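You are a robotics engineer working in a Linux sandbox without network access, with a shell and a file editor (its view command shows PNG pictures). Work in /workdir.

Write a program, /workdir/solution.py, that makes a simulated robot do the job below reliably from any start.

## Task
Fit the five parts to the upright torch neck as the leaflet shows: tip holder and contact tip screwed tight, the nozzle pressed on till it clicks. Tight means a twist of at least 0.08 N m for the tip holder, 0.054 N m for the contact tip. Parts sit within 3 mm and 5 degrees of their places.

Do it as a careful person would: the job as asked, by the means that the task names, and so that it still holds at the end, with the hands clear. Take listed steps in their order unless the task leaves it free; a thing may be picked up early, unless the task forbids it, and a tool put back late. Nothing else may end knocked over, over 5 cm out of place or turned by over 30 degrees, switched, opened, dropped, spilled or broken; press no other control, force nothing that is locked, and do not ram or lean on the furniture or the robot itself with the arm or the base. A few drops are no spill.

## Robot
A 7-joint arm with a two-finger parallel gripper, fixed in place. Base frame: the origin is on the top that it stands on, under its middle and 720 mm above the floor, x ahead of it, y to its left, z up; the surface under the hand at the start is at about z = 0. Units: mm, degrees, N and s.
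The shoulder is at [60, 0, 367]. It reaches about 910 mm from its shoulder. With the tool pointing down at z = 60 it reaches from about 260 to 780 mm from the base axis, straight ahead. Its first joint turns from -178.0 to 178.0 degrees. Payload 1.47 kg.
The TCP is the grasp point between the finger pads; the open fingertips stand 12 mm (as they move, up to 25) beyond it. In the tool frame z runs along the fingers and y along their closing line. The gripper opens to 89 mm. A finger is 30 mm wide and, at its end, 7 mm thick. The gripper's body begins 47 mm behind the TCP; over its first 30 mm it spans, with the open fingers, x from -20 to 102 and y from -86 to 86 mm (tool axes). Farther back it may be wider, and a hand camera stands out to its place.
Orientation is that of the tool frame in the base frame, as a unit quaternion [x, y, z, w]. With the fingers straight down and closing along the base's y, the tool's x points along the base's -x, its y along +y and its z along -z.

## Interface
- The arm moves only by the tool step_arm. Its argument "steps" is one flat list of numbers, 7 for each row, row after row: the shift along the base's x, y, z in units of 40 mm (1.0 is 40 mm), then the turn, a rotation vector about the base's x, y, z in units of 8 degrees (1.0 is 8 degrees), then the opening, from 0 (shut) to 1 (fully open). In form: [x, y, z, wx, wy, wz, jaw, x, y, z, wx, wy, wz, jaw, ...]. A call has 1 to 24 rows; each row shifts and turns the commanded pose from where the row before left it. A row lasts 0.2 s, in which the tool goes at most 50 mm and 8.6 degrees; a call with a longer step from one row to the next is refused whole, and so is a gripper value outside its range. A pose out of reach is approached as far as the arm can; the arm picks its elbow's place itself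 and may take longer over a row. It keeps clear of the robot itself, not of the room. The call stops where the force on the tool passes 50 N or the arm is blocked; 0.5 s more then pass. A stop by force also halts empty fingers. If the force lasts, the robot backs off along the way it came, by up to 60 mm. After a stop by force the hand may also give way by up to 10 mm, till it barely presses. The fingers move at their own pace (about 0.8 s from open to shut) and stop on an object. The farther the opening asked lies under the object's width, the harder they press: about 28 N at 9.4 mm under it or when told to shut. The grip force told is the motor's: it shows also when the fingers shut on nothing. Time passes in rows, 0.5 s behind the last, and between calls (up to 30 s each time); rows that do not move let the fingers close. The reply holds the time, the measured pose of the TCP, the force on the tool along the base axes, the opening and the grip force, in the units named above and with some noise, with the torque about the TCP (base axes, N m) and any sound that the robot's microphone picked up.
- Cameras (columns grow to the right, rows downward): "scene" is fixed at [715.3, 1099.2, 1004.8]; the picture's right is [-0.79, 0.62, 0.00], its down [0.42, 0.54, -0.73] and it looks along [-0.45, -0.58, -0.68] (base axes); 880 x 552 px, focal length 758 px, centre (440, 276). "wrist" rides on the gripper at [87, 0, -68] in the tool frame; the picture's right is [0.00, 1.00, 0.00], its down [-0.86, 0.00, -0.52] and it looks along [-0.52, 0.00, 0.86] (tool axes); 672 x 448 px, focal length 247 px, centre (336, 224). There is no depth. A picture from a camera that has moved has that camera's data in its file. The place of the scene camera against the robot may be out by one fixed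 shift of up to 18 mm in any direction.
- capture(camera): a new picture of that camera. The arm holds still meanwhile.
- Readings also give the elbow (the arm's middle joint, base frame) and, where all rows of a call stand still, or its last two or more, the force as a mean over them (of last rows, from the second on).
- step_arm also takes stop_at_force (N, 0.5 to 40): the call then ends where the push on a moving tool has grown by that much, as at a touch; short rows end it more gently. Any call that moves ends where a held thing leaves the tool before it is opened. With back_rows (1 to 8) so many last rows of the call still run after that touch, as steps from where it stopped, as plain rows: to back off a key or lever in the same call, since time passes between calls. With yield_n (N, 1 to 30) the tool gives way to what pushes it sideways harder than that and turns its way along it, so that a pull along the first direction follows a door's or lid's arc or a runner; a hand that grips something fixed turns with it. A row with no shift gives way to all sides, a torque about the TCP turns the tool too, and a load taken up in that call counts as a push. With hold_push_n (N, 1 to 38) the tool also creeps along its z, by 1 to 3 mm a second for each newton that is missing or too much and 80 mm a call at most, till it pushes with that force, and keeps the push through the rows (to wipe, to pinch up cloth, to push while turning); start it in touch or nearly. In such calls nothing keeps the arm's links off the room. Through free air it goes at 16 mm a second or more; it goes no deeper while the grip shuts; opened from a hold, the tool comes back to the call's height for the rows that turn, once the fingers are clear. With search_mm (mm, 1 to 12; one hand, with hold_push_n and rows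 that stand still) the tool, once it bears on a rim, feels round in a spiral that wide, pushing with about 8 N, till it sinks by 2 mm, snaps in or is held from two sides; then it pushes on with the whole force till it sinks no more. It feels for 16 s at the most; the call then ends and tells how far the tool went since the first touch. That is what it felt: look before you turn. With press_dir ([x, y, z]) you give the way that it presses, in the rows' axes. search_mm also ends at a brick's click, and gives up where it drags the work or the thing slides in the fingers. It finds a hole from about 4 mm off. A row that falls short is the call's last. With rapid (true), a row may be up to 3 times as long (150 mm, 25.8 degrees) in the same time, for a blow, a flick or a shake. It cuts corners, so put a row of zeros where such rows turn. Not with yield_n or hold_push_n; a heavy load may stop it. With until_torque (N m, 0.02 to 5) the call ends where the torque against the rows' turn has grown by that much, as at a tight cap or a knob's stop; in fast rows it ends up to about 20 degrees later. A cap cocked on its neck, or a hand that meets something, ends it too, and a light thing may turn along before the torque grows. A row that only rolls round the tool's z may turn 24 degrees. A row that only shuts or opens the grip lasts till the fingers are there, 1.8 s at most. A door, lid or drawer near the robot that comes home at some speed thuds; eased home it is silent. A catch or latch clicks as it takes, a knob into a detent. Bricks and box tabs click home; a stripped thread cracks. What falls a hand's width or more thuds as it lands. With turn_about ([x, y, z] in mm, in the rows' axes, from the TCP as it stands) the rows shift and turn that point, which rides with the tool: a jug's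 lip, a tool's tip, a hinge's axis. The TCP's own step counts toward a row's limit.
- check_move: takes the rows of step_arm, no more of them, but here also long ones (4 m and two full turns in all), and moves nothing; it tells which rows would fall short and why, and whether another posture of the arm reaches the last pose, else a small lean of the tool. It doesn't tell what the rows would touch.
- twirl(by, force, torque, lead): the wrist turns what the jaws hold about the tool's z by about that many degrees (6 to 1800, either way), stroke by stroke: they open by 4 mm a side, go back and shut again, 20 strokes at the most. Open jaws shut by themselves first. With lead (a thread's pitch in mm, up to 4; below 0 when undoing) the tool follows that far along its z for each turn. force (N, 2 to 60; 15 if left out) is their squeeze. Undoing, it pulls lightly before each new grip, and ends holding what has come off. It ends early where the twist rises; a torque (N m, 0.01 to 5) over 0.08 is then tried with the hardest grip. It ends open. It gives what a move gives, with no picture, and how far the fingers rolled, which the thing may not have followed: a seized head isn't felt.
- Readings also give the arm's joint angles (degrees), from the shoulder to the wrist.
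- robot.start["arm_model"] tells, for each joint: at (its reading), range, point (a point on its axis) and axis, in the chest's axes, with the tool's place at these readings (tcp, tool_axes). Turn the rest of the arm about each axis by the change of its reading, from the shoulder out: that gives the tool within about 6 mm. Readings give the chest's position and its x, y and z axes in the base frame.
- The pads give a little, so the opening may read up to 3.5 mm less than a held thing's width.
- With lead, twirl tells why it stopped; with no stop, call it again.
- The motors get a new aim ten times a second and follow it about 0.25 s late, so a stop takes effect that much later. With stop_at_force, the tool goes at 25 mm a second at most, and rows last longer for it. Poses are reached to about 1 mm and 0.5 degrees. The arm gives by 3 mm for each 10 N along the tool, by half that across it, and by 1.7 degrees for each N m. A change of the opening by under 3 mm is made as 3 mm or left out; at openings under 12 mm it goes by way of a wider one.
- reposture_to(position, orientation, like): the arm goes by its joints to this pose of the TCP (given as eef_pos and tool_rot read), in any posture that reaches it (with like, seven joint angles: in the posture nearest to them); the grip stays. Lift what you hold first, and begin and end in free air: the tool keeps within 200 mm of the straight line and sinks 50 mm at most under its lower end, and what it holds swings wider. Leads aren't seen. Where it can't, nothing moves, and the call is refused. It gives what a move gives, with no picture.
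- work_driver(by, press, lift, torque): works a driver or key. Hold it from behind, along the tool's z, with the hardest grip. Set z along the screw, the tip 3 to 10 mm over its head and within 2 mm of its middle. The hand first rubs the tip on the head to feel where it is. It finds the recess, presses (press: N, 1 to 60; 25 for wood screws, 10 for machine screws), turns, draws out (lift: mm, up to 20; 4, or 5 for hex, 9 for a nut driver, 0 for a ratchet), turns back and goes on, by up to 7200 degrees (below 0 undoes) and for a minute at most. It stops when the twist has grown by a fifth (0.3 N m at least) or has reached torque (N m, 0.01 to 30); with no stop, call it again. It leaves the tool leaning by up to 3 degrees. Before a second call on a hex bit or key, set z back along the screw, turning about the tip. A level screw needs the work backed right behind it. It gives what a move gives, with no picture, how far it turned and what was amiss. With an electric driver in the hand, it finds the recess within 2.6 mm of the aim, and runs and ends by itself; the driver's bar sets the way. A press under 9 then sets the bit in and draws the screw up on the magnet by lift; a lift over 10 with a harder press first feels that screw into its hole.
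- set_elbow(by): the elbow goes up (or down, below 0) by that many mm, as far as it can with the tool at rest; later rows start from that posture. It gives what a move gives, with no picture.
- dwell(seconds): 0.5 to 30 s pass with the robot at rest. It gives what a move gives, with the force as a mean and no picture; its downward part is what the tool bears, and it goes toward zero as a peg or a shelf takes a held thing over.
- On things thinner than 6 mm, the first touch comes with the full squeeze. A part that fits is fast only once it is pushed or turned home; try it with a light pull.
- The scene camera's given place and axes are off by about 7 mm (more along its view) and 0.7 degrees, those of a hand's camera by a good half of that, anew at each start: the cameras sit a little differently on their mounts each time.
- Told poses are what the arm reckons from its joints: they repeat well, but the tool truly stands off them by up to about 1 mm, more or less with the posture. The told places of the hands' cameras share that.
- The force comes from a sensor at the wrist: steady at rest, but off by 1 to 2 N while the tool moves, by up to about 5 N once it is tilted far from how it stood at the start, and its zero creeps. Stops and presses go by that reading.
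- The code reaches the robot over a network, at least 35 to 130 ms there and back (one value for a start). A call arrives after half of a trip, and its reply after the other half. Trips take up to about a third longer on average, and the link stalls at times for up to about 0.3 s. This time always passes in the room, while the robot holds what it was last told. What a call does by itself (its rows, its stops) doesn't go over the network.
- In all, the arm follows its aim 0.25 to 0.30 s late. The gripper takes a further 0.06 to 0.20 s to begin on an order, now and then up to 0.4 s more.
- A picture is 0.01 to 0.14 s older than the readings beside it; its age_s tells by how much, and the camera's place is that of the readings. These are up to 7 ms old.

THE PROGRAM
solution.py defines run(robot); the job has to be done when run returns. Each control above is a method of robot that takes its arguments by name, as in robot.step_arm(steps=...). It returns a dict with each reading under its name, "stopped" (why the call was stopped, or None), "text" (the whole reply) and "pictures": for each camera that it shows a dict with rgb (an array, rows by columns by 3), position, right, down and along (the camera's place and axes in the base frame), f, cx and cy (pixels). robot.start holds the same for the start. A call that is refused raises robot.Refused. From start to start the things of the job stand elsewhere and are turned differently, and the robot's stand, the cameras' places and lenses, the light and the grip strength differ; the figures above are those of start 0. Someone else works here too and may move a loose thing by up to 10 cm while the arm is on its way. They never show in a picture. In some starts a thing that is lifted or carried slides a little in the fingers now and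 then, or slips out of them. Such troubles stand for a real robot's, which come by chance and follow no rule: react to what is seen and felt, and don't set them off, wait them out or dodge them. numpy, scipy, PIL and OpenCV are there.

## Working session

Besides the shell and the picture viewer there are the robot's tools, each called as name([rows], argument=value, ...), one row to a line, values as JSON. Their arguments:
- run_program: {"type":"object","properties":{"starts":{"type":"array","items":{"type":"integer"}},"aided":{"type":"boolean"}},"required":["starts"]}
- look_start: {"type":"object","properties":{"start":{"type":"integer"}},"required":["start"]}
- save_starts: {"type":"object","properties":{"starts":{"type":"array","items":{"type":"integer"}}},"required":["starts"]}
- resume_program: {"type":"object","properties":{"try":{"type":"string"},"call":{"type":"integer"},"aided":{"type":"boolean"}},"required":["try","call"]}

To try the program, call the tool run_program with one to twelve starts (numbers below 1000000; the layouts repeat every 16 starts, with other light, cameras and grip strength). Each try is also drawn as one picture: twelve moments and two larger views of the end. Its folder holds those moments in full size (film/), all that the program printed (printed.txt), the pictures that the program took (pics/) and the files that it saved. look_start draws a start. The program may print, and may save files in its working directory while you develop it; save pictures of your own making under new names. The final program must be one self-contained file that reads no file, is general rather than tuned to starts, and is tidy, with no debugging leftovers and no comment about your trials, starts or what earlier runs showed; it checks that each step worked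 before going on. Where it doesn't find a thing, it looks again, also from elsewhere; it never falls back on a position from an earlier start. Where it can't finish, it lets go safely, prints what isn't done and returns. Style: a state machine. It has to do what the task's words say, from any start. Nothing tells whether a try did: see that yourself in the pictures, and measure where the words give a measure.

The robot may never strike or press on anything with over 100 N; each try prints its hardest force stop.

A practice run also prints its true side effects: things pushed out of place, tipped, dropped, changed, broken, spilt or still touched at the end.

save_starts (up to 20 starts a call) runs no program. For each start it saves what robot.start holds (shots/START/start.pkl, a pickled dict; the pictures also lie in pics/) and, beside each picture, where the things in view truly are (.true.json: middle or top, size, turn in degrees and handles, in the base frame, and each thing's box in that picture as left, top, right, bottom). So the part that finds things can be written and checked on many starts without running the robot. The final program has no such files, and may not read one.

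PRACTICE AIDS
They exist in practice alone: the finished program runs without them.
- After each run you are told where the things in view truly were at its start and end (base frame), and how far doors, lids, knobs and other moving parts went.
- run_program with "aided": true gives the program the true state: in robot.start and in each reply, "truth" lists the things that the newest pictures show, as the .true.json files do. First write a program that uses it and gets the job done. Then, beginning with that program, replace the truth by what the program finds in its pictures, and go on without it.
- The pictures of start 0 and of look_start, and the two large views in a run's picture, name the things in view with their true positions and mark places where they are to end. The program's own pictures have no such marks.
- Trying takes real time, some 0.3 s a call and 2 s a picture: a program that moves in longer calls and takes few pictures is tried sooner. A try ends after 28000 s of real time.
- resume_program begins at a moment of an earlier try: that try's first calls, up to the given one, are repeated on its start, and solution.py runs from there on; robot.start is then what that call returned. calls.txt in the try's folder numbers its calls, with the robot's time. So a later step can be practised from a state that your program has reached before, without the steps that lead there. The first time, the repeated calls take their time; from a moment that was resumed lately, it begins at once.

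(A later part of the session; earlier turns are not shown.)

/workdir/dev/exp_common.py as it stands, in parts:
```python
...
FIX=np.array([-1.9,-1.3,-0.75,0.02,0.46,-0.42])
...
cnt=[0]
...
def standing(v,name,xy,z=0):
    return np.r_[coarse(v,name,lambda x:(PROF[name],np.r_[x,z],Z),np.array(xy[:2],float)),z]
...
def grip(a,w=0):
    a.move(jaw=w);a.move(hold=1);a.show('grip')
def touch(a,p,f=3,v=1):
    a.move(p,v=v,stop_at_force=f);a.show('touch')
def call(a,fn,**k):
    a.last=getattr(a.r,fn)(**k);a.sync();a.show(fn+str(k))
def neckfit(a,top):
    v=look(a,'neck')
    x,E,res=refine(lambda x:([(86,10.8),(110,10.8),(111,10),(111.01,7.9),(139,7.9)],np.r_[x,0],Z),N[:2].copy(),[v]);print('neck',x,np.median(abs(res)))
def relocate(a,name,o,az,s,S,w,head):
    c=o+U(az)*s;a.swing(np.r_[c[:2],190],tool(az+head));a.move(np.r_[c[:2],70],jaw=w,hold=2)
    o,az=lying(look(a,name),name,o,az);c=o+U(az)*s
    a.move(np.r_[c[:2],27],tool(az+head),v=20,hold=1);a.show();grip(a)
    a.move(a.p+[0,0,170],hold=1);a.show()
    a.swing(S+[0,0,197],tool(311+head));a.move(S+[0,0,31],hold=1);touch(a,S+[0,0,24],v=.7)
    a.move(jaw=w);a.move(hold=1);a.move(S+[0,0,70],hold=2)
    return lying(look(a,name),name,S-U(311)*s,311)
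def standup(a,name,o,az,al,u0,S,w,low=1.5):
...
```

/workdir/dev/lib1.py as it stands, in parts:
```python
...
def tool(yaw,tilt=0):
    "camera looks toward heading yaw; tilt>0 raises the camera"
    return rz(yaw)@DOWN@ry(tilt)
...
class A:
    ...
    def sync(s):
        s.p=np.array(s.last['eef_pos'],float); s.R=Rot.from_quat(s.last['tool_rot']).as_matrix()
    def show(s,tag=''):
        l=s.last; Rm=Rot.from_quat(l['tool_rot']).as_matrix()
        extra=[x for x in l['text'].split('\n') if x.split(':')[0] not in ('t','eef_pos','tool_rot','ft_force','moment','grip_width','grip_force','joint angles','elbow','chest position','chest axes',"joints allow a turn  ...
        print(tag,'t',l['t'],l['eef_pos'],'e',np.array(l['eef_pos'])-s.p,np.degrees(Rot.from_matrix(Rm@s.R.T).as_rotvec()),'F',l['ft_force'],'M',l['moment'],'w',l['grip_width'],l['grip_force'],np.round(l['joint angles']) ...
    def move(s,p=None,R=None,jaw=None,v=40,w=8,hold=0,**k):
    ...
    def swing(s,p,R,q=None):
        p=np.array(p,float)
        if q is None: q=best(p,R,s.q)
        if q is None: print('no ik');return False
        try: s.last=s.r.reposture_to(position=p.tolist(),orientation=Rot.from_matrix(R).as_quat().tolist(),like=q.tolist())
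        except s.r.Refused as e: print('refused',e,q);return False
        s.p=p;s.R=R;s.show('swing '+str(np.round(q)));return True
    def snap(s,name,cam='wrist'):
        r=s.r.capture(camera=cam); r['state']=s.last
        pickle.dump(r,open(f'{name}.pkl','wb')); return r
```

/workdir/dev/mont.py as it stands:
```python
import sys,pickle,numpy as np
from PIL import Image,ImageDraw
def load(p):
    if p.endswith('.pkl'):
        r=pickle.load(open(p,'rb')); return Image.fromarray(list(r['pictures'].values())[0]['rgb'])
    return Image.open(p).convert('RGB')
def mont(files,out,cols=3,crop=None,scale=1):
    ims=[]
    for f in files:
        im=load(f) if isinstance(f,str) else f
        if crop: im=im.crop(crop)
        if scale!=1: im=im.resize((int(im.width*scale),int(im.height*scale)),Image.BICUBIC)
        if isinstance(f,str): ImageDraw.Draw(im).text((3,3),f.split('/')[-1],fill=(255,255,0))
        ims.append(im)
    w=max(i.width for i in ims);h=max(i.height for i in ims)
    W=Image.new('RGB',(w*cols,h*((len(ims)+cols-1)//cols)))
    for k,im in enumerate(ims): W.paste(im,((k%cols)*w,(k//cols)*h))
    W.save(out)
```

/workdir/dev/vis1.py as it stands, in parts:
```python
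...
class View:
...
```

```bash
cd /workdir; cat > dev/u2.py <<'E'
import sys;sys.path.insert(0,'dev')
from mont import *
d='runs/005_start0/'
a=load(d+'leaf3.pkl');b=load(d+'leaf2.pkl')
mont([a.resize((1008,672),Image.BICUBIC),b.resize((1008,672),Image.BICUBIC)],'pics/a.png',2)
E
python dev/u2.py
```

```text
(no output)
```

View /workdir/pics/a.png

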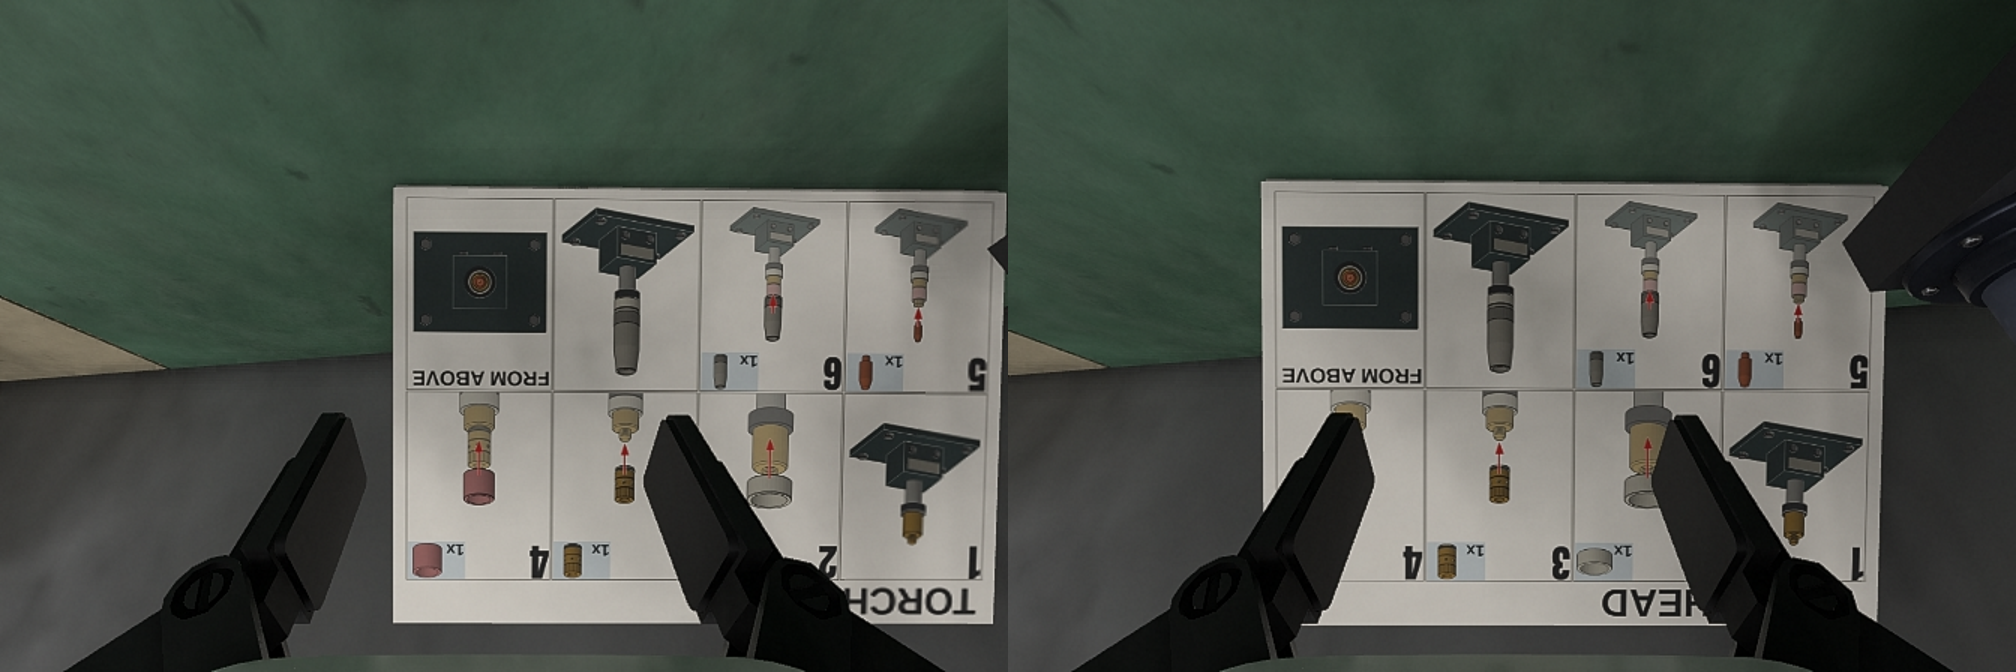

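```bash
cd /workdir; head -30 runs/007_start0/calls.txt | tr '\n' ';'; echo; ls runs/007_start0/film
cat > dev/e8.py <<'E'
N=np.array([152.1,414.9,0])
def look(a,name):
    cnt[0]+=1;p=dict(a.snap(f'{cnt[0]:02d}_{name}')['pictures']['wrist']);p['position']=np.array(p['position'])-[-0.1,1.35,-0.15];return View(p,FIX)
def full(a):print('   TEXT',[x for x in a.last['text'].split('\n') if x.split(':')[0] not in ('t','eef_pos','tool_rot','ft_force','moment','grip_width','grip_force','joint angles','elbow','chest position','chest axes',"joints allow a turn about the tool's z of")],[k for k in a.last])
def search(a,f,mm,rows=3):
    a.last=a.r.step_arm(steps=([0]*6+[a.jaw])*rows,hold_push_n=f,search_mm=mm);a.sync();a.show('search');full(a)
def run(robot):
    a=A(robot);a.jaw=42/89
    a.move([a.p[0],a.p[1],200]);S=np.array([300,420,0.])
    a.swing([245,524,200],tool(240));a.move([245,524,75],hold=2)
    o=standing(look(a,'diff'),'diff',[245,524])
    a.move(o+[0,0,30],v=20,hold=1);a.show();grip(a)
    a.move(o+[0,0,195],hold=1)
    a.move(N+[0,0,195],hold=1);neckfit(a,139);a.move(N+[1.5,1,173],v=10,hold=1);a.show()
    touch(a,N+[1.5,1,138],3);look(a,'diffon');search(a,8,3);look(a,'diffon')
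    touch(a,np.r_[a.p[:2],135],5)
    a.move(jaw=36);a.move(hold=1);a.show();a.move(N+[0,0,200]);look(a,'diffdone')
    o,az=relocate(a,'tip',np.array([39.6,540.5,6]),205.8,24,S,24,0)
    standup(a,'tip',o,az,68,18,S,30)
    a.swing(S+[0,0,80],tool(240));a.move(hold=2);o=standing(look(a,'tip'),'tip',S)
    a.move(o+[0,0,40],v=20,hold=1);grip(a);a.move(o+[0,0,195],hold=1)
    a.move(N+[0,0,195],hold=1);look(a,'over');a.move(N+[0,0,183],v=10,hold=1);a.show()
    touch(a,N+[0,0,166],v=.5);a.move(hold=2);a.show();look(a,'inholder')
    for k in range(3):
        call(a,'twirl',by=1440,force=20,torque=.1,lead=1.25);full(a);look(a,'tw1')
        if 'torque asked' in a.last['text']:break
    a.jaw=40/89;a.move(a.p+[0,0,40],hold=1);look(a,'done')
    o,az=relocate(a,'noz',np.array([88,590,14]),242,32,S,44,0)
    standup(a,'noz',o,az,60,32,S,46)
    a.swing(S+[0,0,115],tool(240));a.move(hold=2);o=standing(look(a,'noz'),'noz',S)
    a.move(o+[0,0,45],v=20,hold=1);grip(a);a.move(o+[0,0,230],hold=1)
    a.move(N+[0,0,230],hold=1);look(a,'over');touch(a,N+[0,0,185],5,v=2);touch(a,N+[0,0,140],4,v=1);look(a,'on')
    if a.p[2]>160: search(a,8,3);touch(a,np.r_[a.p[:2],135],4,v=1)
    for k in range(16):
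        a.move(a.p-[0,0,1.5],hold=1);a.show('push')
        if a.last['ft_force'][2]>45 or 'click' in a.last['text']:full(a);break
    look(a,'pressed');a.move(jaw=46);a.move(hold=1);a.move(a.p+[0,0,70]);look(a,'end')
E
cat dev/lib1.py dev/vis1.py dev/exp_common.py dev/e8.py > solution.py
```

```text
1 4.2 s reposture_to;2 5.7 s step_arm;3 5.8 s capture;4 7.5 s step_arm;5 9.0 s step_arm;6 10.1 s step_arm;7 11.7 s step_arm;8 11.8 s capture;9 13.6 s step_arm;10 13.7 s capture;11 14.9 s step_arm;12 16.0 s step_arm;13 17.1 s step_arm;14 17.2 s capture;15 18.7 s step_arm;16 19.8 s step_arm;17 20.7 s step_arm;18 20.8 s capture;19 23.9 s step_arm;20 25.5 s step_arm;21 25.6 s capture;22 27.2 s step_arm;23 28.5 s step_arm;24 29.6 s step_arm;25 31.2 s step_arm;26 33.3 s step_arm;27 34.9 s step_arm;28 37.6 s step_arm;29 38.9 s step_arm;30 39.9 s step_arm;
00_0s.png
01_17s.png
02_30s.png
03_48s.png
04_65s.png
05_85s.png
06_169s.png
07_199s.png
08_234s.png
09_332s.png
10_358s.png
11_415s.png
```

```bash
cd /workdir; sed -n 70,92p runs/007_start0/calls.txt | tr '\n' ';'
```

```text
70 169.4 s capture;71 170.5 s step_arm;72 171.3 s step_arm;73 172.9 s reposture_to;74 174.8 s step_arm;75 174.8 s capture;76 176.4 s step_arm;77 178.2 s step_arm;78 179.3 s step_arm;79 181.2 s step_arm;80 182.8 s step_arm;81 182.9 s capture;82 184.9 s step_arm;83 187.2 s step_arm;84 187.4 s capture;85 188.6 s step_arm;86 189.7 s step_arm;87 190.8 s step_arm;88 190.9 s capture;89 192.4 s step_arm;90 194.2 s step_arm;91 194.4 s capture;92 195.9 s step_arm;
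```

resume_program(try="007_start0", call=87, aided=true)

```text
start 0: the program ran to its end; ended at 495 s after 138 calls; force stops 0; side effects: none; picture: runs/008_start0/film.png
truly, at the start (base frame, mm): insulating ring middle [119.0, 285.0, 6.0], turned 78.0 degrees; gas diffuser middle [245.0, 523.0, 10.0], turned -129.0 degrees; tip holder middle [49.0, 442.0, 8.0], turned 113.0 degrees; contact tip middle [25.0, 532.0, 6.0], turned 116.0 degrees; gas nozzle middle [72.0, 557.0, 14.0], turned -28.0 degrees
truly, at the end (base frame, mm): insulating ring middle [152.0, 415.0, 91.0], turned 79.0 degrees; contact tip middle [152.0, 415.0, 149.0], turned 142.0 degrees; gas nozzle middle [153.0, 417.0, 138.0], turned 84.0 degrees; leaflet middle [-219.0, 374.0, 133.0], turned 80.0 degrees
anged by 
push t 475.3 [151.7, 415.2, 150.2] e [0.  0.  1.5] [0. 0. 0.] F [0.2, -0.8, 2.8] M [-0.06, 0.01, 0.02] w 27.6 28.2 [ 67  10  11 138  -4  32  21]  
push t 476.4 [151.8, 415.4, 150.1] e [0.1 0.2 2.9] [-0.06  0.1  -0.  ] F [-0.1, -2.5, 7.3] M [-0.17, 0.06, 0.01] w 27.6 28.3 [ 67  10  11 138  -4  32  21]  
push t 477.4 [151.8, 415.3, 148.4] e [0.1 0.1 2.7] [-0.06  0.1  -0.  ] F [0.0, -1.8, 5.4] M [-0.16, 0.02, 0.01] w 27.6 27.9 [ 67  10  11 138  -4  32  21]  
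push t 478.5 [151.9, 415.5, 148.0] e [0.2 0.3 3.8] [-0.06  0.1  -0.  ] F [-0.5, -3.2, 8.6] M [-0.2, 0.01, 0.02] w 27.6 28.0 [ 67  11  11 138  -4  32  21]  
push t 479.6 [152.5, 416.0, 147.3] e [0.8 0.8 4.6] [-0.   0.   0.1] F [0.0, -3.0, 10.1] M [-0.24, 0.0, 0.05] w 27.6 27.6 [ 67  11  10 138  -4  32  21]  
push t 480.6 [152.6, 416.3, 147.0] e [0.9 1.1 5.8] [0.1  0.06 0.  ] F [0.3, -3.5, 12.2] M [-0.25, 0.0, 0.04] w 27.6 28.3 [ 67  11  10 138  -5  32  21]  
push t 481.7 [152.6, 416.6, 146.7] e [0.9 1.4 7. ] [0.1  0.06 0.1 ] F [0.2, -4.7, 14.6] M [-0.22, 0.01, 0.05] w 27.6 27.8 [ 67  11  10 138  -5  32  21]  
push t 482.7 [152.6, 416.6, 146.6] e [0.9 1.4 8.4] [ 0.16 -0.04  0.  ] F [0.7, -5.1, 16.8] M [-0.22, 0.0, 0.04] w 27.6 27.8 [ 67  11  10 138  -5  31  21]  
push t 483.8 [152.7, 416.8, 145.4] e [1.  1.6 8.7] [ 0.21 -0.14  0.1 ] F [0.7, -4.8, 17.3] M [-0.23, -0.02, 0.08] w 27.6 27.5 [ 67  11  10 138  -5  31  21]  
push t 484.9 [153.0, 417.1, 143.6] e [1.3 1.9 8.4] [ 0.21 -0.14  0.1 ] F [0.6, -4.4, 17.4] M [-0.26, -0.04, 0.09] w 27.6 28.1 [ 67  11  10 138  -5  31  21]  
push t 485.9 [153.0, 417.5, 142.0] e [1.3 2.3 8.3] [ 0.21 -0.14  0.1 ] F [0.6, -4.8, 17.4] M [-0.23, -0.02, 0.09] w 27.6 28.1 [ 67  12  10 138  -5  31  21]  
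push t 487.0 [153.0, 417.5, 141.7] e [1.3 2.3 9.5] [ 0.37 -0.18  0.1 ] F [1.2, -4.3, 17.4] M [-0.21, -0.04, 0.08] w 27.6 27.7 [ 67  12  10 138  -5  30  21]  
push t 488.0 [153.3, 417.6, 140.2] e [1.6 2.4 9.5] [ 0.37 -0.18  0.1 ] F [1.5, -4.2, 17.6] M [-0.2, -0.02, 0.09] w 27.6 27.6 [ 67  12  10 138  -5  30  21]  
push t 489.1 [153.6, 417.8, 138.8] e [1.9 2.6 9.6] [ 0.37 -0.18  0.1 ] F [2.0, -3.8, 17.9] M [-0.24, 0.06, 0.1] w 27.6 28.3 [ 67  12  10 138  -5  30  22]  
push t 490.1 [153.8, 418.1, 136.3] e [2.1 2.9 8.6] [ 0.37 -0.18  0.1 ] F [1.8, -3.3, 17.6] M [-0.26, 0.02, 0.11] w 27.6 28.3 [ 67  13  10 138  -6  30  22]  
push t 491.2 [153.4, 418.3, 135.6] e [1.7 3.1 9.4] [ 0.37 -0.18  0.1 ] F [2.5, -2.7, 17.7] M [-0.21, 0.0, 0.11] w 27.6 28.0 [ 67  13  10 138  -6  29  22]
```

```bash
cd /workdir; cut -c1-420 runs/008_start0/printed.txt | sed 's/stopped in row [0-9]*: the force on the tool changed.*/TOUCH/' | grep -v '^push\|^swing'; cat > dev/u2.py <<'E'
import sys,glob;sys.path.insert(0,'dev')
from mont import *
f=sorted(glob.glob('runs/008_start0/[0-9]*.pkl'));print(f)
mont([x for x in f if any(k in x for k in ('diffon','diffdone','over','inholder','tw1','done','_on','pressed','end'))],'pics/a.png',4,(211,130,461,420),1.8)
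E
python dev/u2.py
```

```text
fit diff [244.81 523.86] res 0.24
 t 196.8 [244.5, 523.7, 30.2] e [-0.31 -0.16  0.2 ] [-0.06  0.1   0.1 ] F [0.2, 0.3, -0.7] M [-0.05, 0.03, 0.0] w 41.6 0.0 [ 70  45   0 106   0  29  11]  
grip t 199.6 [244.7, 523.8, 30.2] e [-0.11 -0.06  0.2 ] [0.1  0.06 0.1 ] F [0.4, 0.3, -0.6] M [-0.03, 0.07, 0.01] w 21.7 27.7 [ 70  45   0 106   0  29  11]  ['mean force: [0.25, 0.24, -0.45]']
neck [151.8  414.74] 0.21031427002882522
 t 204.8 [153.4, 416.1, 173.2] e [-0.2  0.2  0.2] [0.1  0.06 0.1 ] F [0.2, 0.1, 0.0] M [-0.03, 0.03, 0.0] w 21.7 27.3 [ 75   7   3 137   0  36  18]  
touch t 206.7 [153.6, 416.0, 169.4] e [0. 0. 0.] [0. 0. 0.] F [0.2, -0.2, 0.0] M [0.01, 0.03, 0.0] w 21.7 28.0 [ 75   7   3 137   0  35  18] TOUCH
search t 213.9 [152.3, 414.5, 141.1] e [0. 0. 0.] [0. 0. 0.] F [-0.1, 0.1, 0.2] M [-0.06, 0.0, 0.02] w 21.7 27.5 [ 74  11   3 140  -2  28  20] stopped in row 3: it sank and bears again, or is h ['mean force: [0.76, -0.35, 5.01]', 'the tool went since the first touch: [-1.1, -1.6, -28.3]']
   TEXT ['mean force: [0.76, -0.35, 5.01]', 'the tool went since the first touch: [-1.1, -1.6, -28.3]', 'stopped in row 3: it sank and bears again, or is held from two sides; the commanded pose is now the measured one'] ['stopped', 'text', 't', 'eef_pos', 'tool_rot', 'ft_force', 'mean force', 'moment', 'grip_width', 'grip_force', 'joint angles', 'elbow', "joints allow a turn about the tool's z of", 'the tool went sin
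touch t 215.4 [152.4, 414.8, 141.1] e [0. 0. 0.] [0. 0. 0.] F [0.0, 0.2, 0.0] M [-0.04, 0.0, 0.01] w 21.7 27.5 [ 74  11   3 140  -2  28  20] TOUCH
 t 217.7 [152.4, 414.8, 141.1] e [0. 0. 0.] [0. 0. 0.] F [0.0, 0.2, -0.2] M [-0.03, 0.0, 0.01] w 35.7 0.0 [ 74  11   3 140  -2  28  20]  ['mean force: [0.1, 0.25, -0.27]']
fit tip [ 39.72 539.4  206.02] res 0.20
 t 224.1 [18.3, 529.4, 27.4] e [0.15 0.52 0.4 ] [-0.09 -0.14 -0.36] F [0.3, 0.3, -0.3] M [-0.05, 0.04, 0.0] w 23.4 0.0 [ 94  42   1 112  -2  26  70]  
grip t 226.4 [18.3, 529.3, 27.3] e [0.15 0.42 0.3 ] [-0.2  -0.16  0.22] F [-0.1, 0.2, 0.2] M [-0.04, -0.01, 0.0] w 11.5 27.9 [ 93  42   1 112  -2  26  70]  ['mean force: [0.06, 0.11, 0.21]']
 t 228.3 [18.3, 528.6, 196.9] e [ 0.15 -0.28 -0.1 ] [-0.2  -0.16  0.22] F [0.3, 0.1, -0.1] M [-0.02, 0.04, 0.0] w 11.5 28.2 [ 92  21   3 113  -2  47  69]  
touch t 236.0 [300.0, 420.1, 27.3] e [0. 0. 0.] [0. 0. 0.] F [0.2, -0.3, 0.0] M [0.02, 0.03, 0.01] w 11.5 27.9 [ 58  37   2 123  -4  20 -68] TOUCH
fit tip [284.35 437.61 311.33] res 0.13
fit tip [284.14 437.37 310.98] res 0.07
touch t 246.8 [307.5, 411.2, 24.5] e [-0.33  0.3  -0.27] [-0.1   0.02 -0.26] F [1.9, -0.5, 0.9] M [-0.13, -0.02, 0.15] w 24.1 0.0 [  31   55    3  109   75   69 -163]  
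grip t 250.2 [307.5, 411.2, 24.6] e [-0.33  0.3  -0.17] [-0.1   0.02 -0.26] F [1.9, -0.5, 0.8] M [-0.12, -0.01, 0.15] w 11.9 28.4 [  31   55    3  109   75   69 -163]  ['mean force: [1.91, -0.38, 0.82]']
touch t 260.3 [287.4, 434.6, 34.9] e [0. 0. 0.] [0. 0. 0.] F [-0.5, 0.3, 0.3] M [-0.08, -0.04, 0.0] w 11.9 27.7 [ 69  42   0 110 -30  43 -38] TOUCH
fit tip [300.05 420.  ] res 0.08
grip t 271.3 [299.8, 420.1, 40.3] e [-0.25  0.1   0.3 ] [ 0.06 -0.1   0.  ] F [0.3, 0.5, -0.3] M [-0.09, 0.05, 0.0] w 11.9 27.7 [ 60  35   0 124  -1  21   1]  ['mean force: [0.34, 0.56, -0.31]']
 t 276.0 [152.2, 414.9, 183.5] e [0.1 0.  0.5] [ 0.06 -0.1   0.1 ] F [0.5, 0.2, -0.6] M [-0.04, 0.07, 0.0] w 11.9 27.4 [ 67   5  10 137  -2  38  18]  
touch t 279.6 [152.0, 414.8, 176.5] e [0. 0. 0.] [0. 0. 0.] F [0.1, 0.7, 0.3] M [-0.07, 0.06, 0.02] w 11.9 28.2 [ 67   6  10 138  -2  36  19] TOUCH
 t 280.9 [152.0, 414.9, 176.5] e [0.  0.1 0. ] [0. 0. 0.] F [0.5, 0.4, 0.1] M [-0.05, 0.1, 0.02] w 11.9 28.2 [ 67   6  10 138  -2  36  19]  ['mean force: [0.28, 0.57, 0.19]']
twirl{'by': 1440, 'force': 20, 'torque': 0.1, 'lead': 1.25} t 342.0 [151.9, 415.6, 172.4] e [0. 0. 0.] [0. 0. 0.] F [0.1, 0.6, -0.2] M [-0.1, 0.02, 0.01] w 18.9 0.1 [ 58   7  20 138  -4  36 161]  ['mean force: [0.05, 0.65, -0.15]', 'fingers rolled: 1040.0', 'strokes: 7']
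   TEXT ['mean force: [0.05, 0.65, -0.15]', 'fingers rolled: 1040.0', 'strokes: 7'] ['stopped', 'text', 't', 'eef_pos', 'tool_rot', 'ft_force', 'mean force', 'moment', 'grip_width', 'grip_force', 'joint angles', 'elbow', 'chest position', 'chest axes', 'fingers rolled', 'strokes', 'truth', 'pictures']
twirl{'by': 1440, 'force': 20, 'torque': 0.1, 'lead': 1.25} t 396.6 [152.3, 415.3, 170.9] e [0. 0. 0.] [0. 0. 0.] F [0.1, 0.6, 0.1] M [-0.1, 0.03, 0.02] w 18.9 0.0 [  26   11   51  137  -15   36 -116] the twist at the wrist rose to the torque asked fo ['mean force: [0.09, 0.51, 0.0]', 'fingers rolled: 239.0', 'strokes: 6', 'stopped: the twist at the wrist rose to the torque asked for']
   TEXT ['mean force: [0.09, 0.51, 0.0]', 'fingers rolled: 239.0', 'strokes: 6', 'stopped: the twist at the wrist rose to the torque asked for'] ['stopped', 'text', 't', 'eef_pos', 'tool_rot', 'ft_force', 'mean force', 'moment', 'grip_width', 'grip_force', 'joint angles', 'elbow', 'chest position', 'chest axes', 'fingers rolled', 'strokes', 'truth', 'pictures']
fit noz [ 88.51 589.15 242.26] res 0.27
 t 405.1 [72.9, 561.0, 27.2] e [-0.72  0.17  0.2 ] [ 0.1   0.06 -0.15] F [0.0, 0.2, -0.2] M [-0.04, 0.02, 0.02] w 44.1 0.0 [ 89  46   0 104   1  30  26]  
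grip t 407.4 [73.4, 560.4, 27.4] e [-0.22 -0.43  0.4 ] [ 0.1   0.06 -0.15] F [-0.3, 0.9, 0.3] M [-0.03, -0.01, 0.02] w 27.6 27.6 [ 89  46   0 104   1  30  26]  ['mean force: [-0.43, 0.7, 0.86]']
 t 409.3 [73.6, 561.4, 197.4] e [-0.02  0.57  0.4 ] [ 0.1   0.06 -0.15] F [0.2, 0.3, -0.8] M [-0.05, 0.04, 0.02] w 27.6 27.8 [ 88  26   1 105   0  49  27]  
touch t 415.9 [300.5, 419.8, 27.3] e [0. 0. 0.] [0. 0. 0.] F [0.1, 0.4, -0.1] M [-0.09, 0.02, 0.01] w 27.6 27.6 [ 59  37   1 123  -1  20 -70] TOUCH
fit noz [283.69 447.89 310.23] res 0.22
fit noz [282.03 446.39 314.04] res 0.18
touch t 426.8 [313.2, 412.7, 26.7] e [-0.3   0.05 -0.29] [-0.11 -0.21  0.08] F [1.9, -0.5, 0.9] M [-0.11, 0.03, 0.15] w 43.8 0.0 [  34   50    4  113   75   60 -160]  
grip t 430.3 [313.2, 412.7, 26.8] e [-0.3   0.05 -0.19] [-0.11 -0.21  0.08] F [1.9, -0.4, 0.9] M [-0.1, 0.02, 0.13] w 27.3 27.6 [  34   50    4  113   75   60 -160]  ['mean force: [1.93, -0.41, 0.88]']
touch t 440.3 [291.6, 429.9, 45.3] e [0. 0. 0.] [0. 0. 0.] F [-0.4, 0.6, 0.3] M [-0.11, -0.05, -0.01] w 27.3 27.5 [ 71  43   0 106 -33  52 -34] TOUCH
fit noz [300.45 419.06] res 0.14
grip t 451.7 [300.6, 419.0, 45.1] e [ 0.15 -0.06  0.1 ] [ 0.16 -0.04  0.1 ] F [0.1, 0.7, -0.1] M [-0.09, 0.0, 0.01] w 28.0 27.9 [ 59  34   1 124  -2  22   1]  ['mean force: [0.11, 0.85, -0.12]']
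touch t 460.6 [151.8, 415.3, 183.7] e [-0.3  0.4 -1.3] [0.  0.  0.1] F [0.2, 0.5, -1.0] M [-0.08, 0.02, 0.01] w 28.0 27.5 [ 67   5  11 137  -2  38  19]  
touch t 463.6 [151.8, 415.4, 176.0] e [0. 0. 0.] [0. 0. 0.] F [0.1, 0.7, 0.0] M [-0.13, 0.01, 0.03] w 28.0 28.0 [ 67   6  11 137  -2  36  19] TOUCH
search t 472.9 [151.7, 415.1, 150.2] e [0. 0. 0.] [0. 0. 0.] F [1.2, 0.2, 0.6] M [-0.01, 0.01, 0.02] w 27.6 27.8 [ 67  10  11 138  -4  32  21] stopped in row 3: it sank and bears again, or is h ['mean force: [0.23, -0.56, 4.81]', 'the tool went since the first touch: [-0.2, -0.7, -25.7]']
   TEXT ['mean force: [0.23, -0.56, 4.81]', 'the tool went since the first touch: [-0.2, -0.7, -25.7]', 'stopped in row 3: it sank and bears again, or is held from two sides; the commanded pose is now the measured one'] ['stopped', 'text', 't', 'eef_pos', 'tool_rot', 'ft_force', 'mean force', 'moment', 'grip_width', 'grip_force', 'joint angles', 'elbow', "joints allow a turn about the tool's z of", 'the tool went sin
touch t 474.3 [151.7, 415.2, 150.2] e [0. 0. 0.] [0. 0. 0.] F [0.8, 0.4, 0.5] M [-0.05, 0.02, 0.03] w 27.6 27.8 [ 67  10  11 138  -4  32  21] TOUCH
['runs/008_start0/01_diff.pkl', 'runs/008_start0/02_neck.pkl', 'runs/008_start0/03_diffon.pkl', 'runs/008_start0/04_diffon.pkl', 'runs/008_start0/05_diffdone.pkl', 'runs/008_start0/06_tip.pkl', 'runs/008_start0/07_tip.pkl', 'runs/008_start0/08_tip.pkl', 'runs/008_start0/09_held.pkl', 'runs/008_start0/10_stood.pkl', 'runs/008_start0/11_released.pkl', 'runs/008_start0/12_tip.pkl', 'runs/008_start0/13_over.pkl', 'runs/008_start0/14_inholder.pkl', 'runs/008_start0/15_tw1.pkl', 'runs/008_start0/16_tw1.pkl', 'runs/008_start0/17_done.pkl', 'runs/008_start0/18_noz.pkl', 'runs/008_start0/19_noz.pkl', 'runs/008_start0/20_noz.pkl', 'runs/008_start0/21_held.pkl',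 'runs/008_start0/22_stood.pkl', 'runs/008_start0/23_released.pkl', 'runs/008_start0/24_noz.pkl', 'runs/008_start0/25_over.pkl', 'runs/008_start0/26_on.pkl', 'runs/008_start0/27_pressed.pkl', 'runs/008_start0/28_end.pkl']
```

View /workdir/pics/a.png

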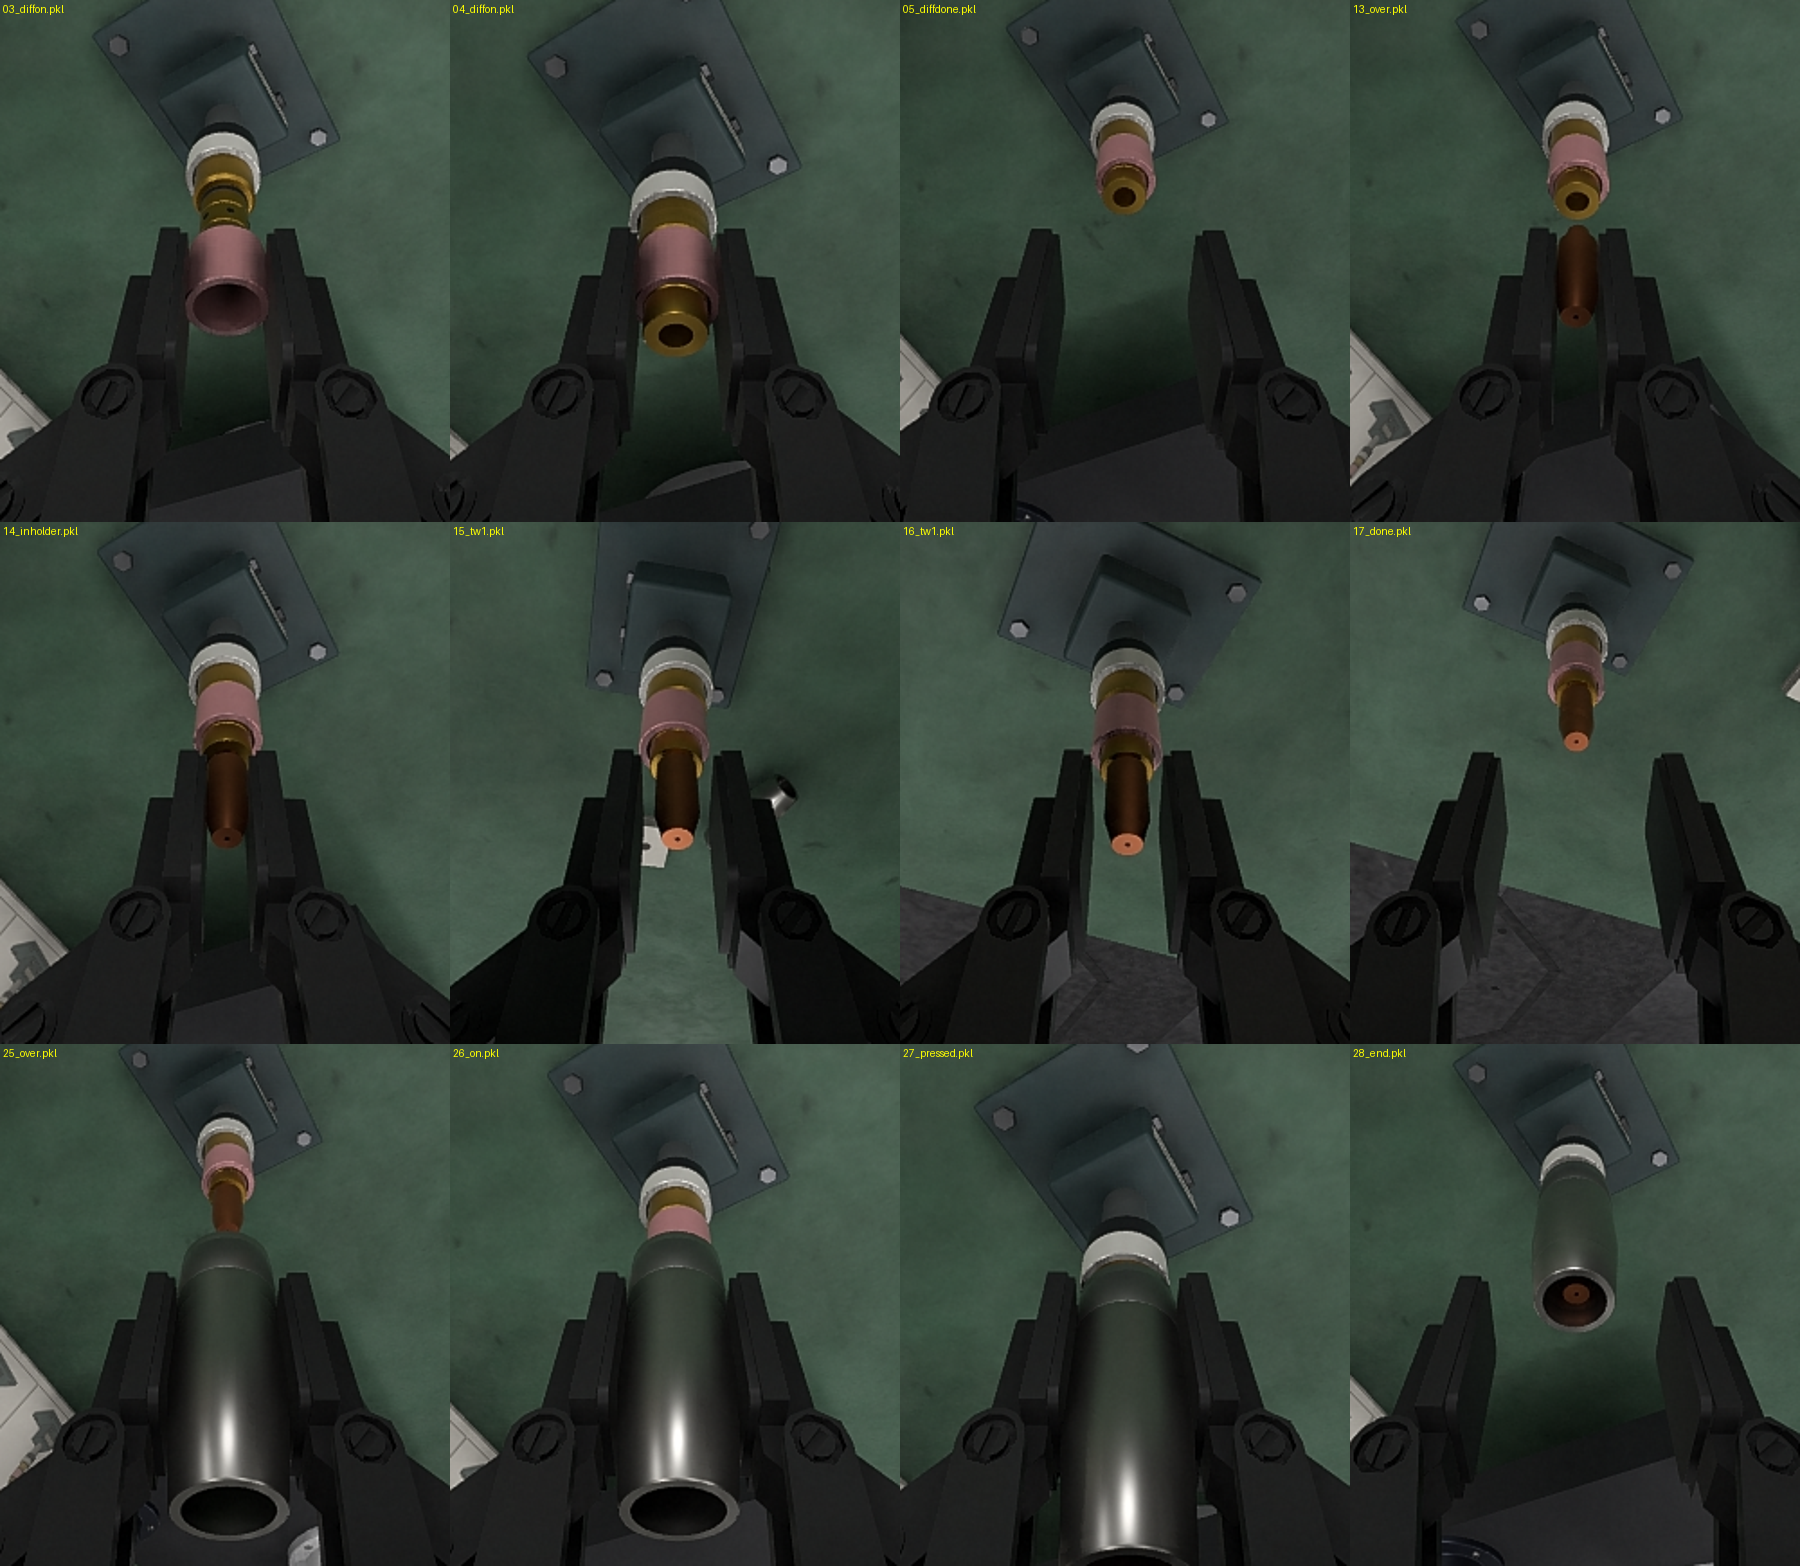

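```bash
cd /workdir; tail -28 runs/008_start0/calls.txt | tr '\n' ';'
cat > dev/e9.py <<'E'
N=np.array([152.1,414.9,0])
def look(a,name):
    cnt[0]+=1;p=dict(a.snap(f'{cnt[0]:02d}_{name}')['pictures']['wrist']);p['position']=np.array(p['position'])-[-0.1,1.35,-0.15];return View(p,FIX)
def full(a):print('   TEXT',[x for x in a.last['text'].split('\n') if x.split(':')[0] not in ('t','eef_pos','tool_rot','ft_force','moment','grip_width','grip_force','joint angles','elbow','chest position','chest axes',"joints allow a turn about the tool's z of")],[k for k in a.last])
def run(robot):
    a=A(robot);a.show()
    a.move(jaw=46);a.move(hold=1);a.move(N+[0,0,215],hold=1);look(a,'loose');a.move(jaw=0);a.move(hold=2);a.show()
    touch(a,N+[0,0,190],3,v=1);look(a,'top')
    for k in range(22):
        e=(N-a.last['eef_pos'])*[1,1,0]
        a.move(a.p-[0,0,1.5]+e*.7,hold=2);a.show('push')
        if a.last['ft_force'][2]>42 or a.last['stopped']:break
        if 'click' in a.last['text']:full(a)
    look(a,'pressed');a.move(N+[0,0,215]);a.move(jaw=60,hold=1);look(a,'end')
E
cat dev/lib1.py dev/vis1.py dev/exp_common.py dev/e9.py > solution.py
```

```text
198 455.2 s step_arm;199 455.3 s capture;200 460.6 s step_arm;201 463.6 s step_arm;202 463.9 s capture;203 472.9 s step_arm;204 474.3 s step_arm;205 475.3 s step_arm;206 476.4 s step_arm;207 477.4 s step_arm;208 478.5 s step_arm;209 479.6 s step_arm;210 480.6 s step_arm;211 481.7 s step_arm;212 482.7 s step_arm;213 483.8 s step_arm;214 484.9 s step_arm;215 485.9 s step_arm;216 487.0 s step_arm;217 488.0 s step_arm;218 489.1 s step_arm;219 490.1 s step_arm;220 491.2 s step_arm;221 491.3 s capture;222 493.0 s step_arm;223 494.1 s step_arm;224 495.1 s step_arm;225 495.2 s capture;
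```

resume_program(try="008_start0", call=204, aided=true)

```text
start 0: the program ran to its end; ended at 513 s after 32 calls; force stops 0; side effects: none; picture: runs/009_start0/film.png
truly, at the start (base frame, mm): insulating ring middle [119.0, 285.0, 6.0], turned 78.0 degrees; gas diffuser middle [245.0, 523.0, 10.0], turned -129.0 degrees; tip holder middle [49.0, 442.0, 8.0], turned 113.0 degrees; contact tip middle [25.0, 532.0, 6.0], turned 116.0 degrees; gas nozzle middle [72.0, 557.0, 14.0], turned -28.0 degrees
truly, at the end (base frame, mm): insulating ring middle [152.0, 415.0, 91.0], turned 79.0 degrees; contact tip middle [152.0, 415.0, 149.0], turned 142.0 degrees; gas nozzle middle [152.0, 415.0, 133.0], turned 85.0 degrees; leaflet middle [-219.0, 374.0, 133.0], turned 80.0 degrees
6, 15.9] M [-0.2, 0.06, 0.0] w 0.0 21.6 [ 66   3  12 137  -2  40  19]  ['mean force: [-0.91, -1.51, 15.81]']
push t 495.9 [152.7, 415.5, 197.6] e [0.84 3.24 9.7 ] [ 0.41 -0.03  0.1 ] F [-1.2, -2.0, 17.8] M [-0.21, 0.08, 0.02] w 0.0 22.1 [ 66   3  12 137  -2  40  19]  ['mean force: [-1.34, -1.87, 17.76]']
push t 497.2 [152.4, 415.4, 197.4] e [ 0.96  3.56 11.  ] [ 0.41 -0.03  0.1 ] F [-1.1, -2.0, 19.5] M [-0.23, 0.08, 0.01] w 0.0 21.9 [ 66   3  12 137  -2  40  19]  ['mean force: [-1.06, -1.98, 19.5]']
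push t 498.4 [152.0, 415.5, 197.0] e [ 0.77  4.01 12.1 ] [ 0.57 -0.07  0.1 ] F [-1.0, -2.5, 21.7] M [-0.25, 0.13, 0.01] w 0.0 22.2 [ 66   3  12 137  -2  40  19]  ['mean force: [-1.04, -2.27, 21.49]']
push t 499.7 [152.6, 414.4, 192.9] e [1.3  3.33 9.5 ] [ 0.57 -0.07  0.1 ] F [0.1, -0.4, 17.6] M [-0.28, 0.07, 0.03] w 0.0 22.6 [ 66   4  12 137  -2  39  19]  ['mean force: [-0.18, -0.65, 18.63]', 'heard: snap']
push t 500.9 [152.6, 414.5, 192.9] e [ 1.65  3.08 11.  ] [ 0.47 -0.13  0.  ] F [0.7, -2.8, 20.5] M [-0.32, 0.05, 0.05] w 0.0 21.9 [ 66   4  12 137  -2  39  19]  ['mean force: [0.62, -2.74, 20.55]']
push t 502.2 [152.6, 414.5, 192.9] e [ 2.   2.8 12.5] [ 0.31 -0.08  0.  ] F [0.3, -4.1, 22.8] M [-0.36, 0.05, 0.04] w 0.0 21.8 [ 66   4  12 137  -2  39  19]  ['mean force: [0.33, -4.04, 22.84]']
push t 503.4 [152.6, 414.6, 192.9] e [ 2.35  2.62 14.  ] [ 0.37 -0.18  0.  ] F [1.0, -7.5, 27.7] M [-0.45, 0.03, 0.07] w 0.0 21.9 [ 66   4  12 137  -2  39  19]  ['mean force: [1.09, -7.57, 27.69]']
push t 504.7 [152.6, 414.7, 192.9] e [ 2.7   2.51 15.5 ] [ 0.37 -0.18  0.  ] F [0.9, -8.7, 29.9] M [-0.48, 0.06, 0.06] w 0.0 21.8 [ 66   4  12 137  -2  39  19]  ['mean force: [0.83, -8.72, 29.95]']
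push t 505.9 [152.6, 414.8, 192.9] e [ 3.05  2.47 17.  ] [ 0.21 -0.14  0.  ] F [0.4, -10.8, 34.5] M [-0.54, 0.08, 0.05] w 0.0 22.1 [ 66   4  12 137  -2  39  19]  ['mean force: [0.42, -10.77, 34.21]']
push t 507.2 [152.6, 415.0, 193.0] e [ 3.4  2.6 18.6] [ 0.21 -0.14  0.  ] F [0.3, -11.8, 36.6] M [-0.59, 0.1, 0.05] w 0.0 21.6 [ 66   4  12 137  -2  39  19]  ['mean force: [0.18, -11.82, 36.55]']
push t 508.5 [152.4, 415.5, 193.0] e [ 3.55  3.17 20.1 ] [ 0.11 -0.2  -0.1 ] F [0.9, -14.0, 41.2] M [-0.75, 0.08, 0.07] w 0.0 22.7 [ 66   4  12 137  -2  39  19]  ['mean force: [0.88, -14.26, 41.02]']
push t 509.7 [152.4, 415.5, 193.0] e [ 3.76  3.59 21.6 ] [ 0.21 -0.14 -0.1 ] F [0.6, -13.2, 42.3] M [-0.74, 0.1, 0.04] w 0.0 21.9 [ 66   4  12 137  -2  39  19]  ['mean force: [0.68, -13.16, 42.16]']
```

```bash
cd /workdir; cut -c1-260 runs/009_start0/printed.txt | head -14; ls runs/009_start0; cat > dev/u2.py <<'E'
import sys,glob;sys.path.insert(0,'dev')
from mont import *
f=sorted(glob.glob('runs/009_start0/[0-9]*.pkl'));print(f)
mont(f,'pics/a.png',4,(211,130,461,420),1.8)
E
python dev/u2.py
```

```text
 t 474.3 [151.6, 415.1, 150.5] e [0. 0. 0.] [0. 0. 0.] F [0.8, 0.4, 0.5] M [-0.05, 0.02, 0.03] w 27.6 27.7 [ 67  10  11 138  -4  32  21] stopped in row 4: the force on the tool changed by 
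 t 480.7 [151.9, 414.7, 214.6] e [-0.2 -0.2 -0.4] [0.1  0.06 0.  ] F [0.5, 0.6, -0.1] M [-0.1, 0.08, 0.01] w 0.0 22.3 [ 66   1  12 136  -1  43  18]  ['mean force: [0.34, 0.54, -0.09]']
touch t 484.4 [152.0, 415.2, 201.4] e [0. 0. 0.] [0. 0. 0.] F [0.2, 0.3, 0.2] M [-0.09, 0.05, 0.01] w 0.0 23.0 [ 66   3  12 136  -2  41  19] stopped in row 15: the force on the tool changed b 
push t 485.8 [152.1, 415.4, 201.4] e [0.03 0.41 1.5 ] [0. 0. 0.] F [0.2, 0.3, 2.2] M [-0.1, 0.06, 0.02] w 0.0 22.3 [ 66   3  12 136  -2  41  19]  ['mean force: [0.24, 0.23, 2.01]']
push t 487.1 [152.5, 415.1, 201.3] e [0.43 0.46 2.9 ] [0.1  0.06 0.  ] F [0.0, -0.2, 5.5] M [-0.09, 0.06, 0.02] w 0.0 22.4 [ 66   3  12 136  -1  41  19]  ['mean force: [-0.06, -0.24, 5.48]']
push t 488.3 [152.1, 415.7, 201.1] e [0.31 1.2  4.2 ] [0.1  0.06 0.  ] F [-0.3, -0.5, 7.5] M [-0.14, 0.05, 0.01] w 0.0 21.7 [ 66   3  12 136  -2  41  19]  ['mean force: [-0.27, -0.48, 7.51]']
push t 489.6 [152.0, 414.9, 199.0] e [0.21 0.96 3.6 ] [0.26 0.02 0.  ] F [0.0, 0.2, 6.8] M [-0.11, 0.01, 0.03] w 0.0 21.8 [ 66   3  12 137  -2  40  19]  ['mean force: [0.1, 0.27, 6.7]']
push t 490.8 [152.3, 415.2, 198.9] e [0.44 1.26 5.  ] [0.26 0.02 0.1 ] F [-0.8, -0.5, 9.6] M [-0.19, 0.03, 0.02] w 0.0 22.2 [ 66   3  12 137  -2  40  19]  ['mean force: [-0.86, -0.45, 9.57]']
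push t 492.1 [152.2, 415.2, 198.8] e [0.48 1.47 6.4 ] [0.26 0.02 0.  ] F [-0.9, -0.5, 11.1] M [-0.2, 0.0, 0.02] w 0.0 21.5 [ 66   3  12 137  -2  40  19]  ['mean force: [-0.65, -0.51, 11.07]']
push t 493.4 [152.2, 415.7, 198.3] e [0.55 2.18 7.4 ] [0.26 0.02 0.1 ] F [-1.1, -1.3, 14.2] M [-0.2, 0.03, 0.02] w 0.0 21.9 [ 66   3  12 137  -2  40  19]  ['mean force: [-1.1, -1.35, 14.18]']
push t 494.6 [151.7, 415.9, 197.9] e [0.12 2.94 8.5 ] [0.36 0.07 0.  ] F [-0.9, -1.6, 15.9] M [-0.2, 0.06, 0.0] w 0.0 21.6 [ 66   3  12 137  -2  40  19]  ['mean force: [-0.91, -1.51, 15.81]']
push t 495.9 [152.7, 415.5, 197.6] e [0.84 3.24 9.7 ] [ 0.41 -0.03  0.1 ] F [-1.2, -2.0, 17.8] M [-0.21, 0.08, 0.02] w 0.0 22.1 [ 66   3  12 137  -2  40  19]  ['mean force: [-1.34, -1.87, 17.76]']
push t 497.2 [152.4, 415.4, 197.4] e [ 0.96  3.56 11.  ] [ 0.41 -0.03  0.1 ] F [-1.1, -2.0, 19.5] M [-0.23, 0.08, 0.01] w 0.0 21.9 [ 66   3  12 137  -2  40  19]  ['mean force: [-1.06, -1.98, 19.5]']
push t 498.4 [152.0, 415.5, 197.0] e [ 0.77  4.01 12.1 ] [ 0.57 -0.07  0.1 ] F [-1.0, -2.5, 21.7] M [-0.25, 0.13, 0.01] w 0.0 22.2 [ 66   3  12 137  -2  40  19]  ['mean force: [-1.04, -2.27, 21.49]']
01_loose.pkl
02_top.pkl
03_pressed.pkl
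04_end.pkl
calls.txt
film
film.png
pics
printed.txt
solution.py
['runs/009_start0/01_loose.pkl', 'runs/009_start0/02_top.pkl', 'runs/009_start0/03_pressed.pkl', 'runs/009_start0/04_end.pkl']
```

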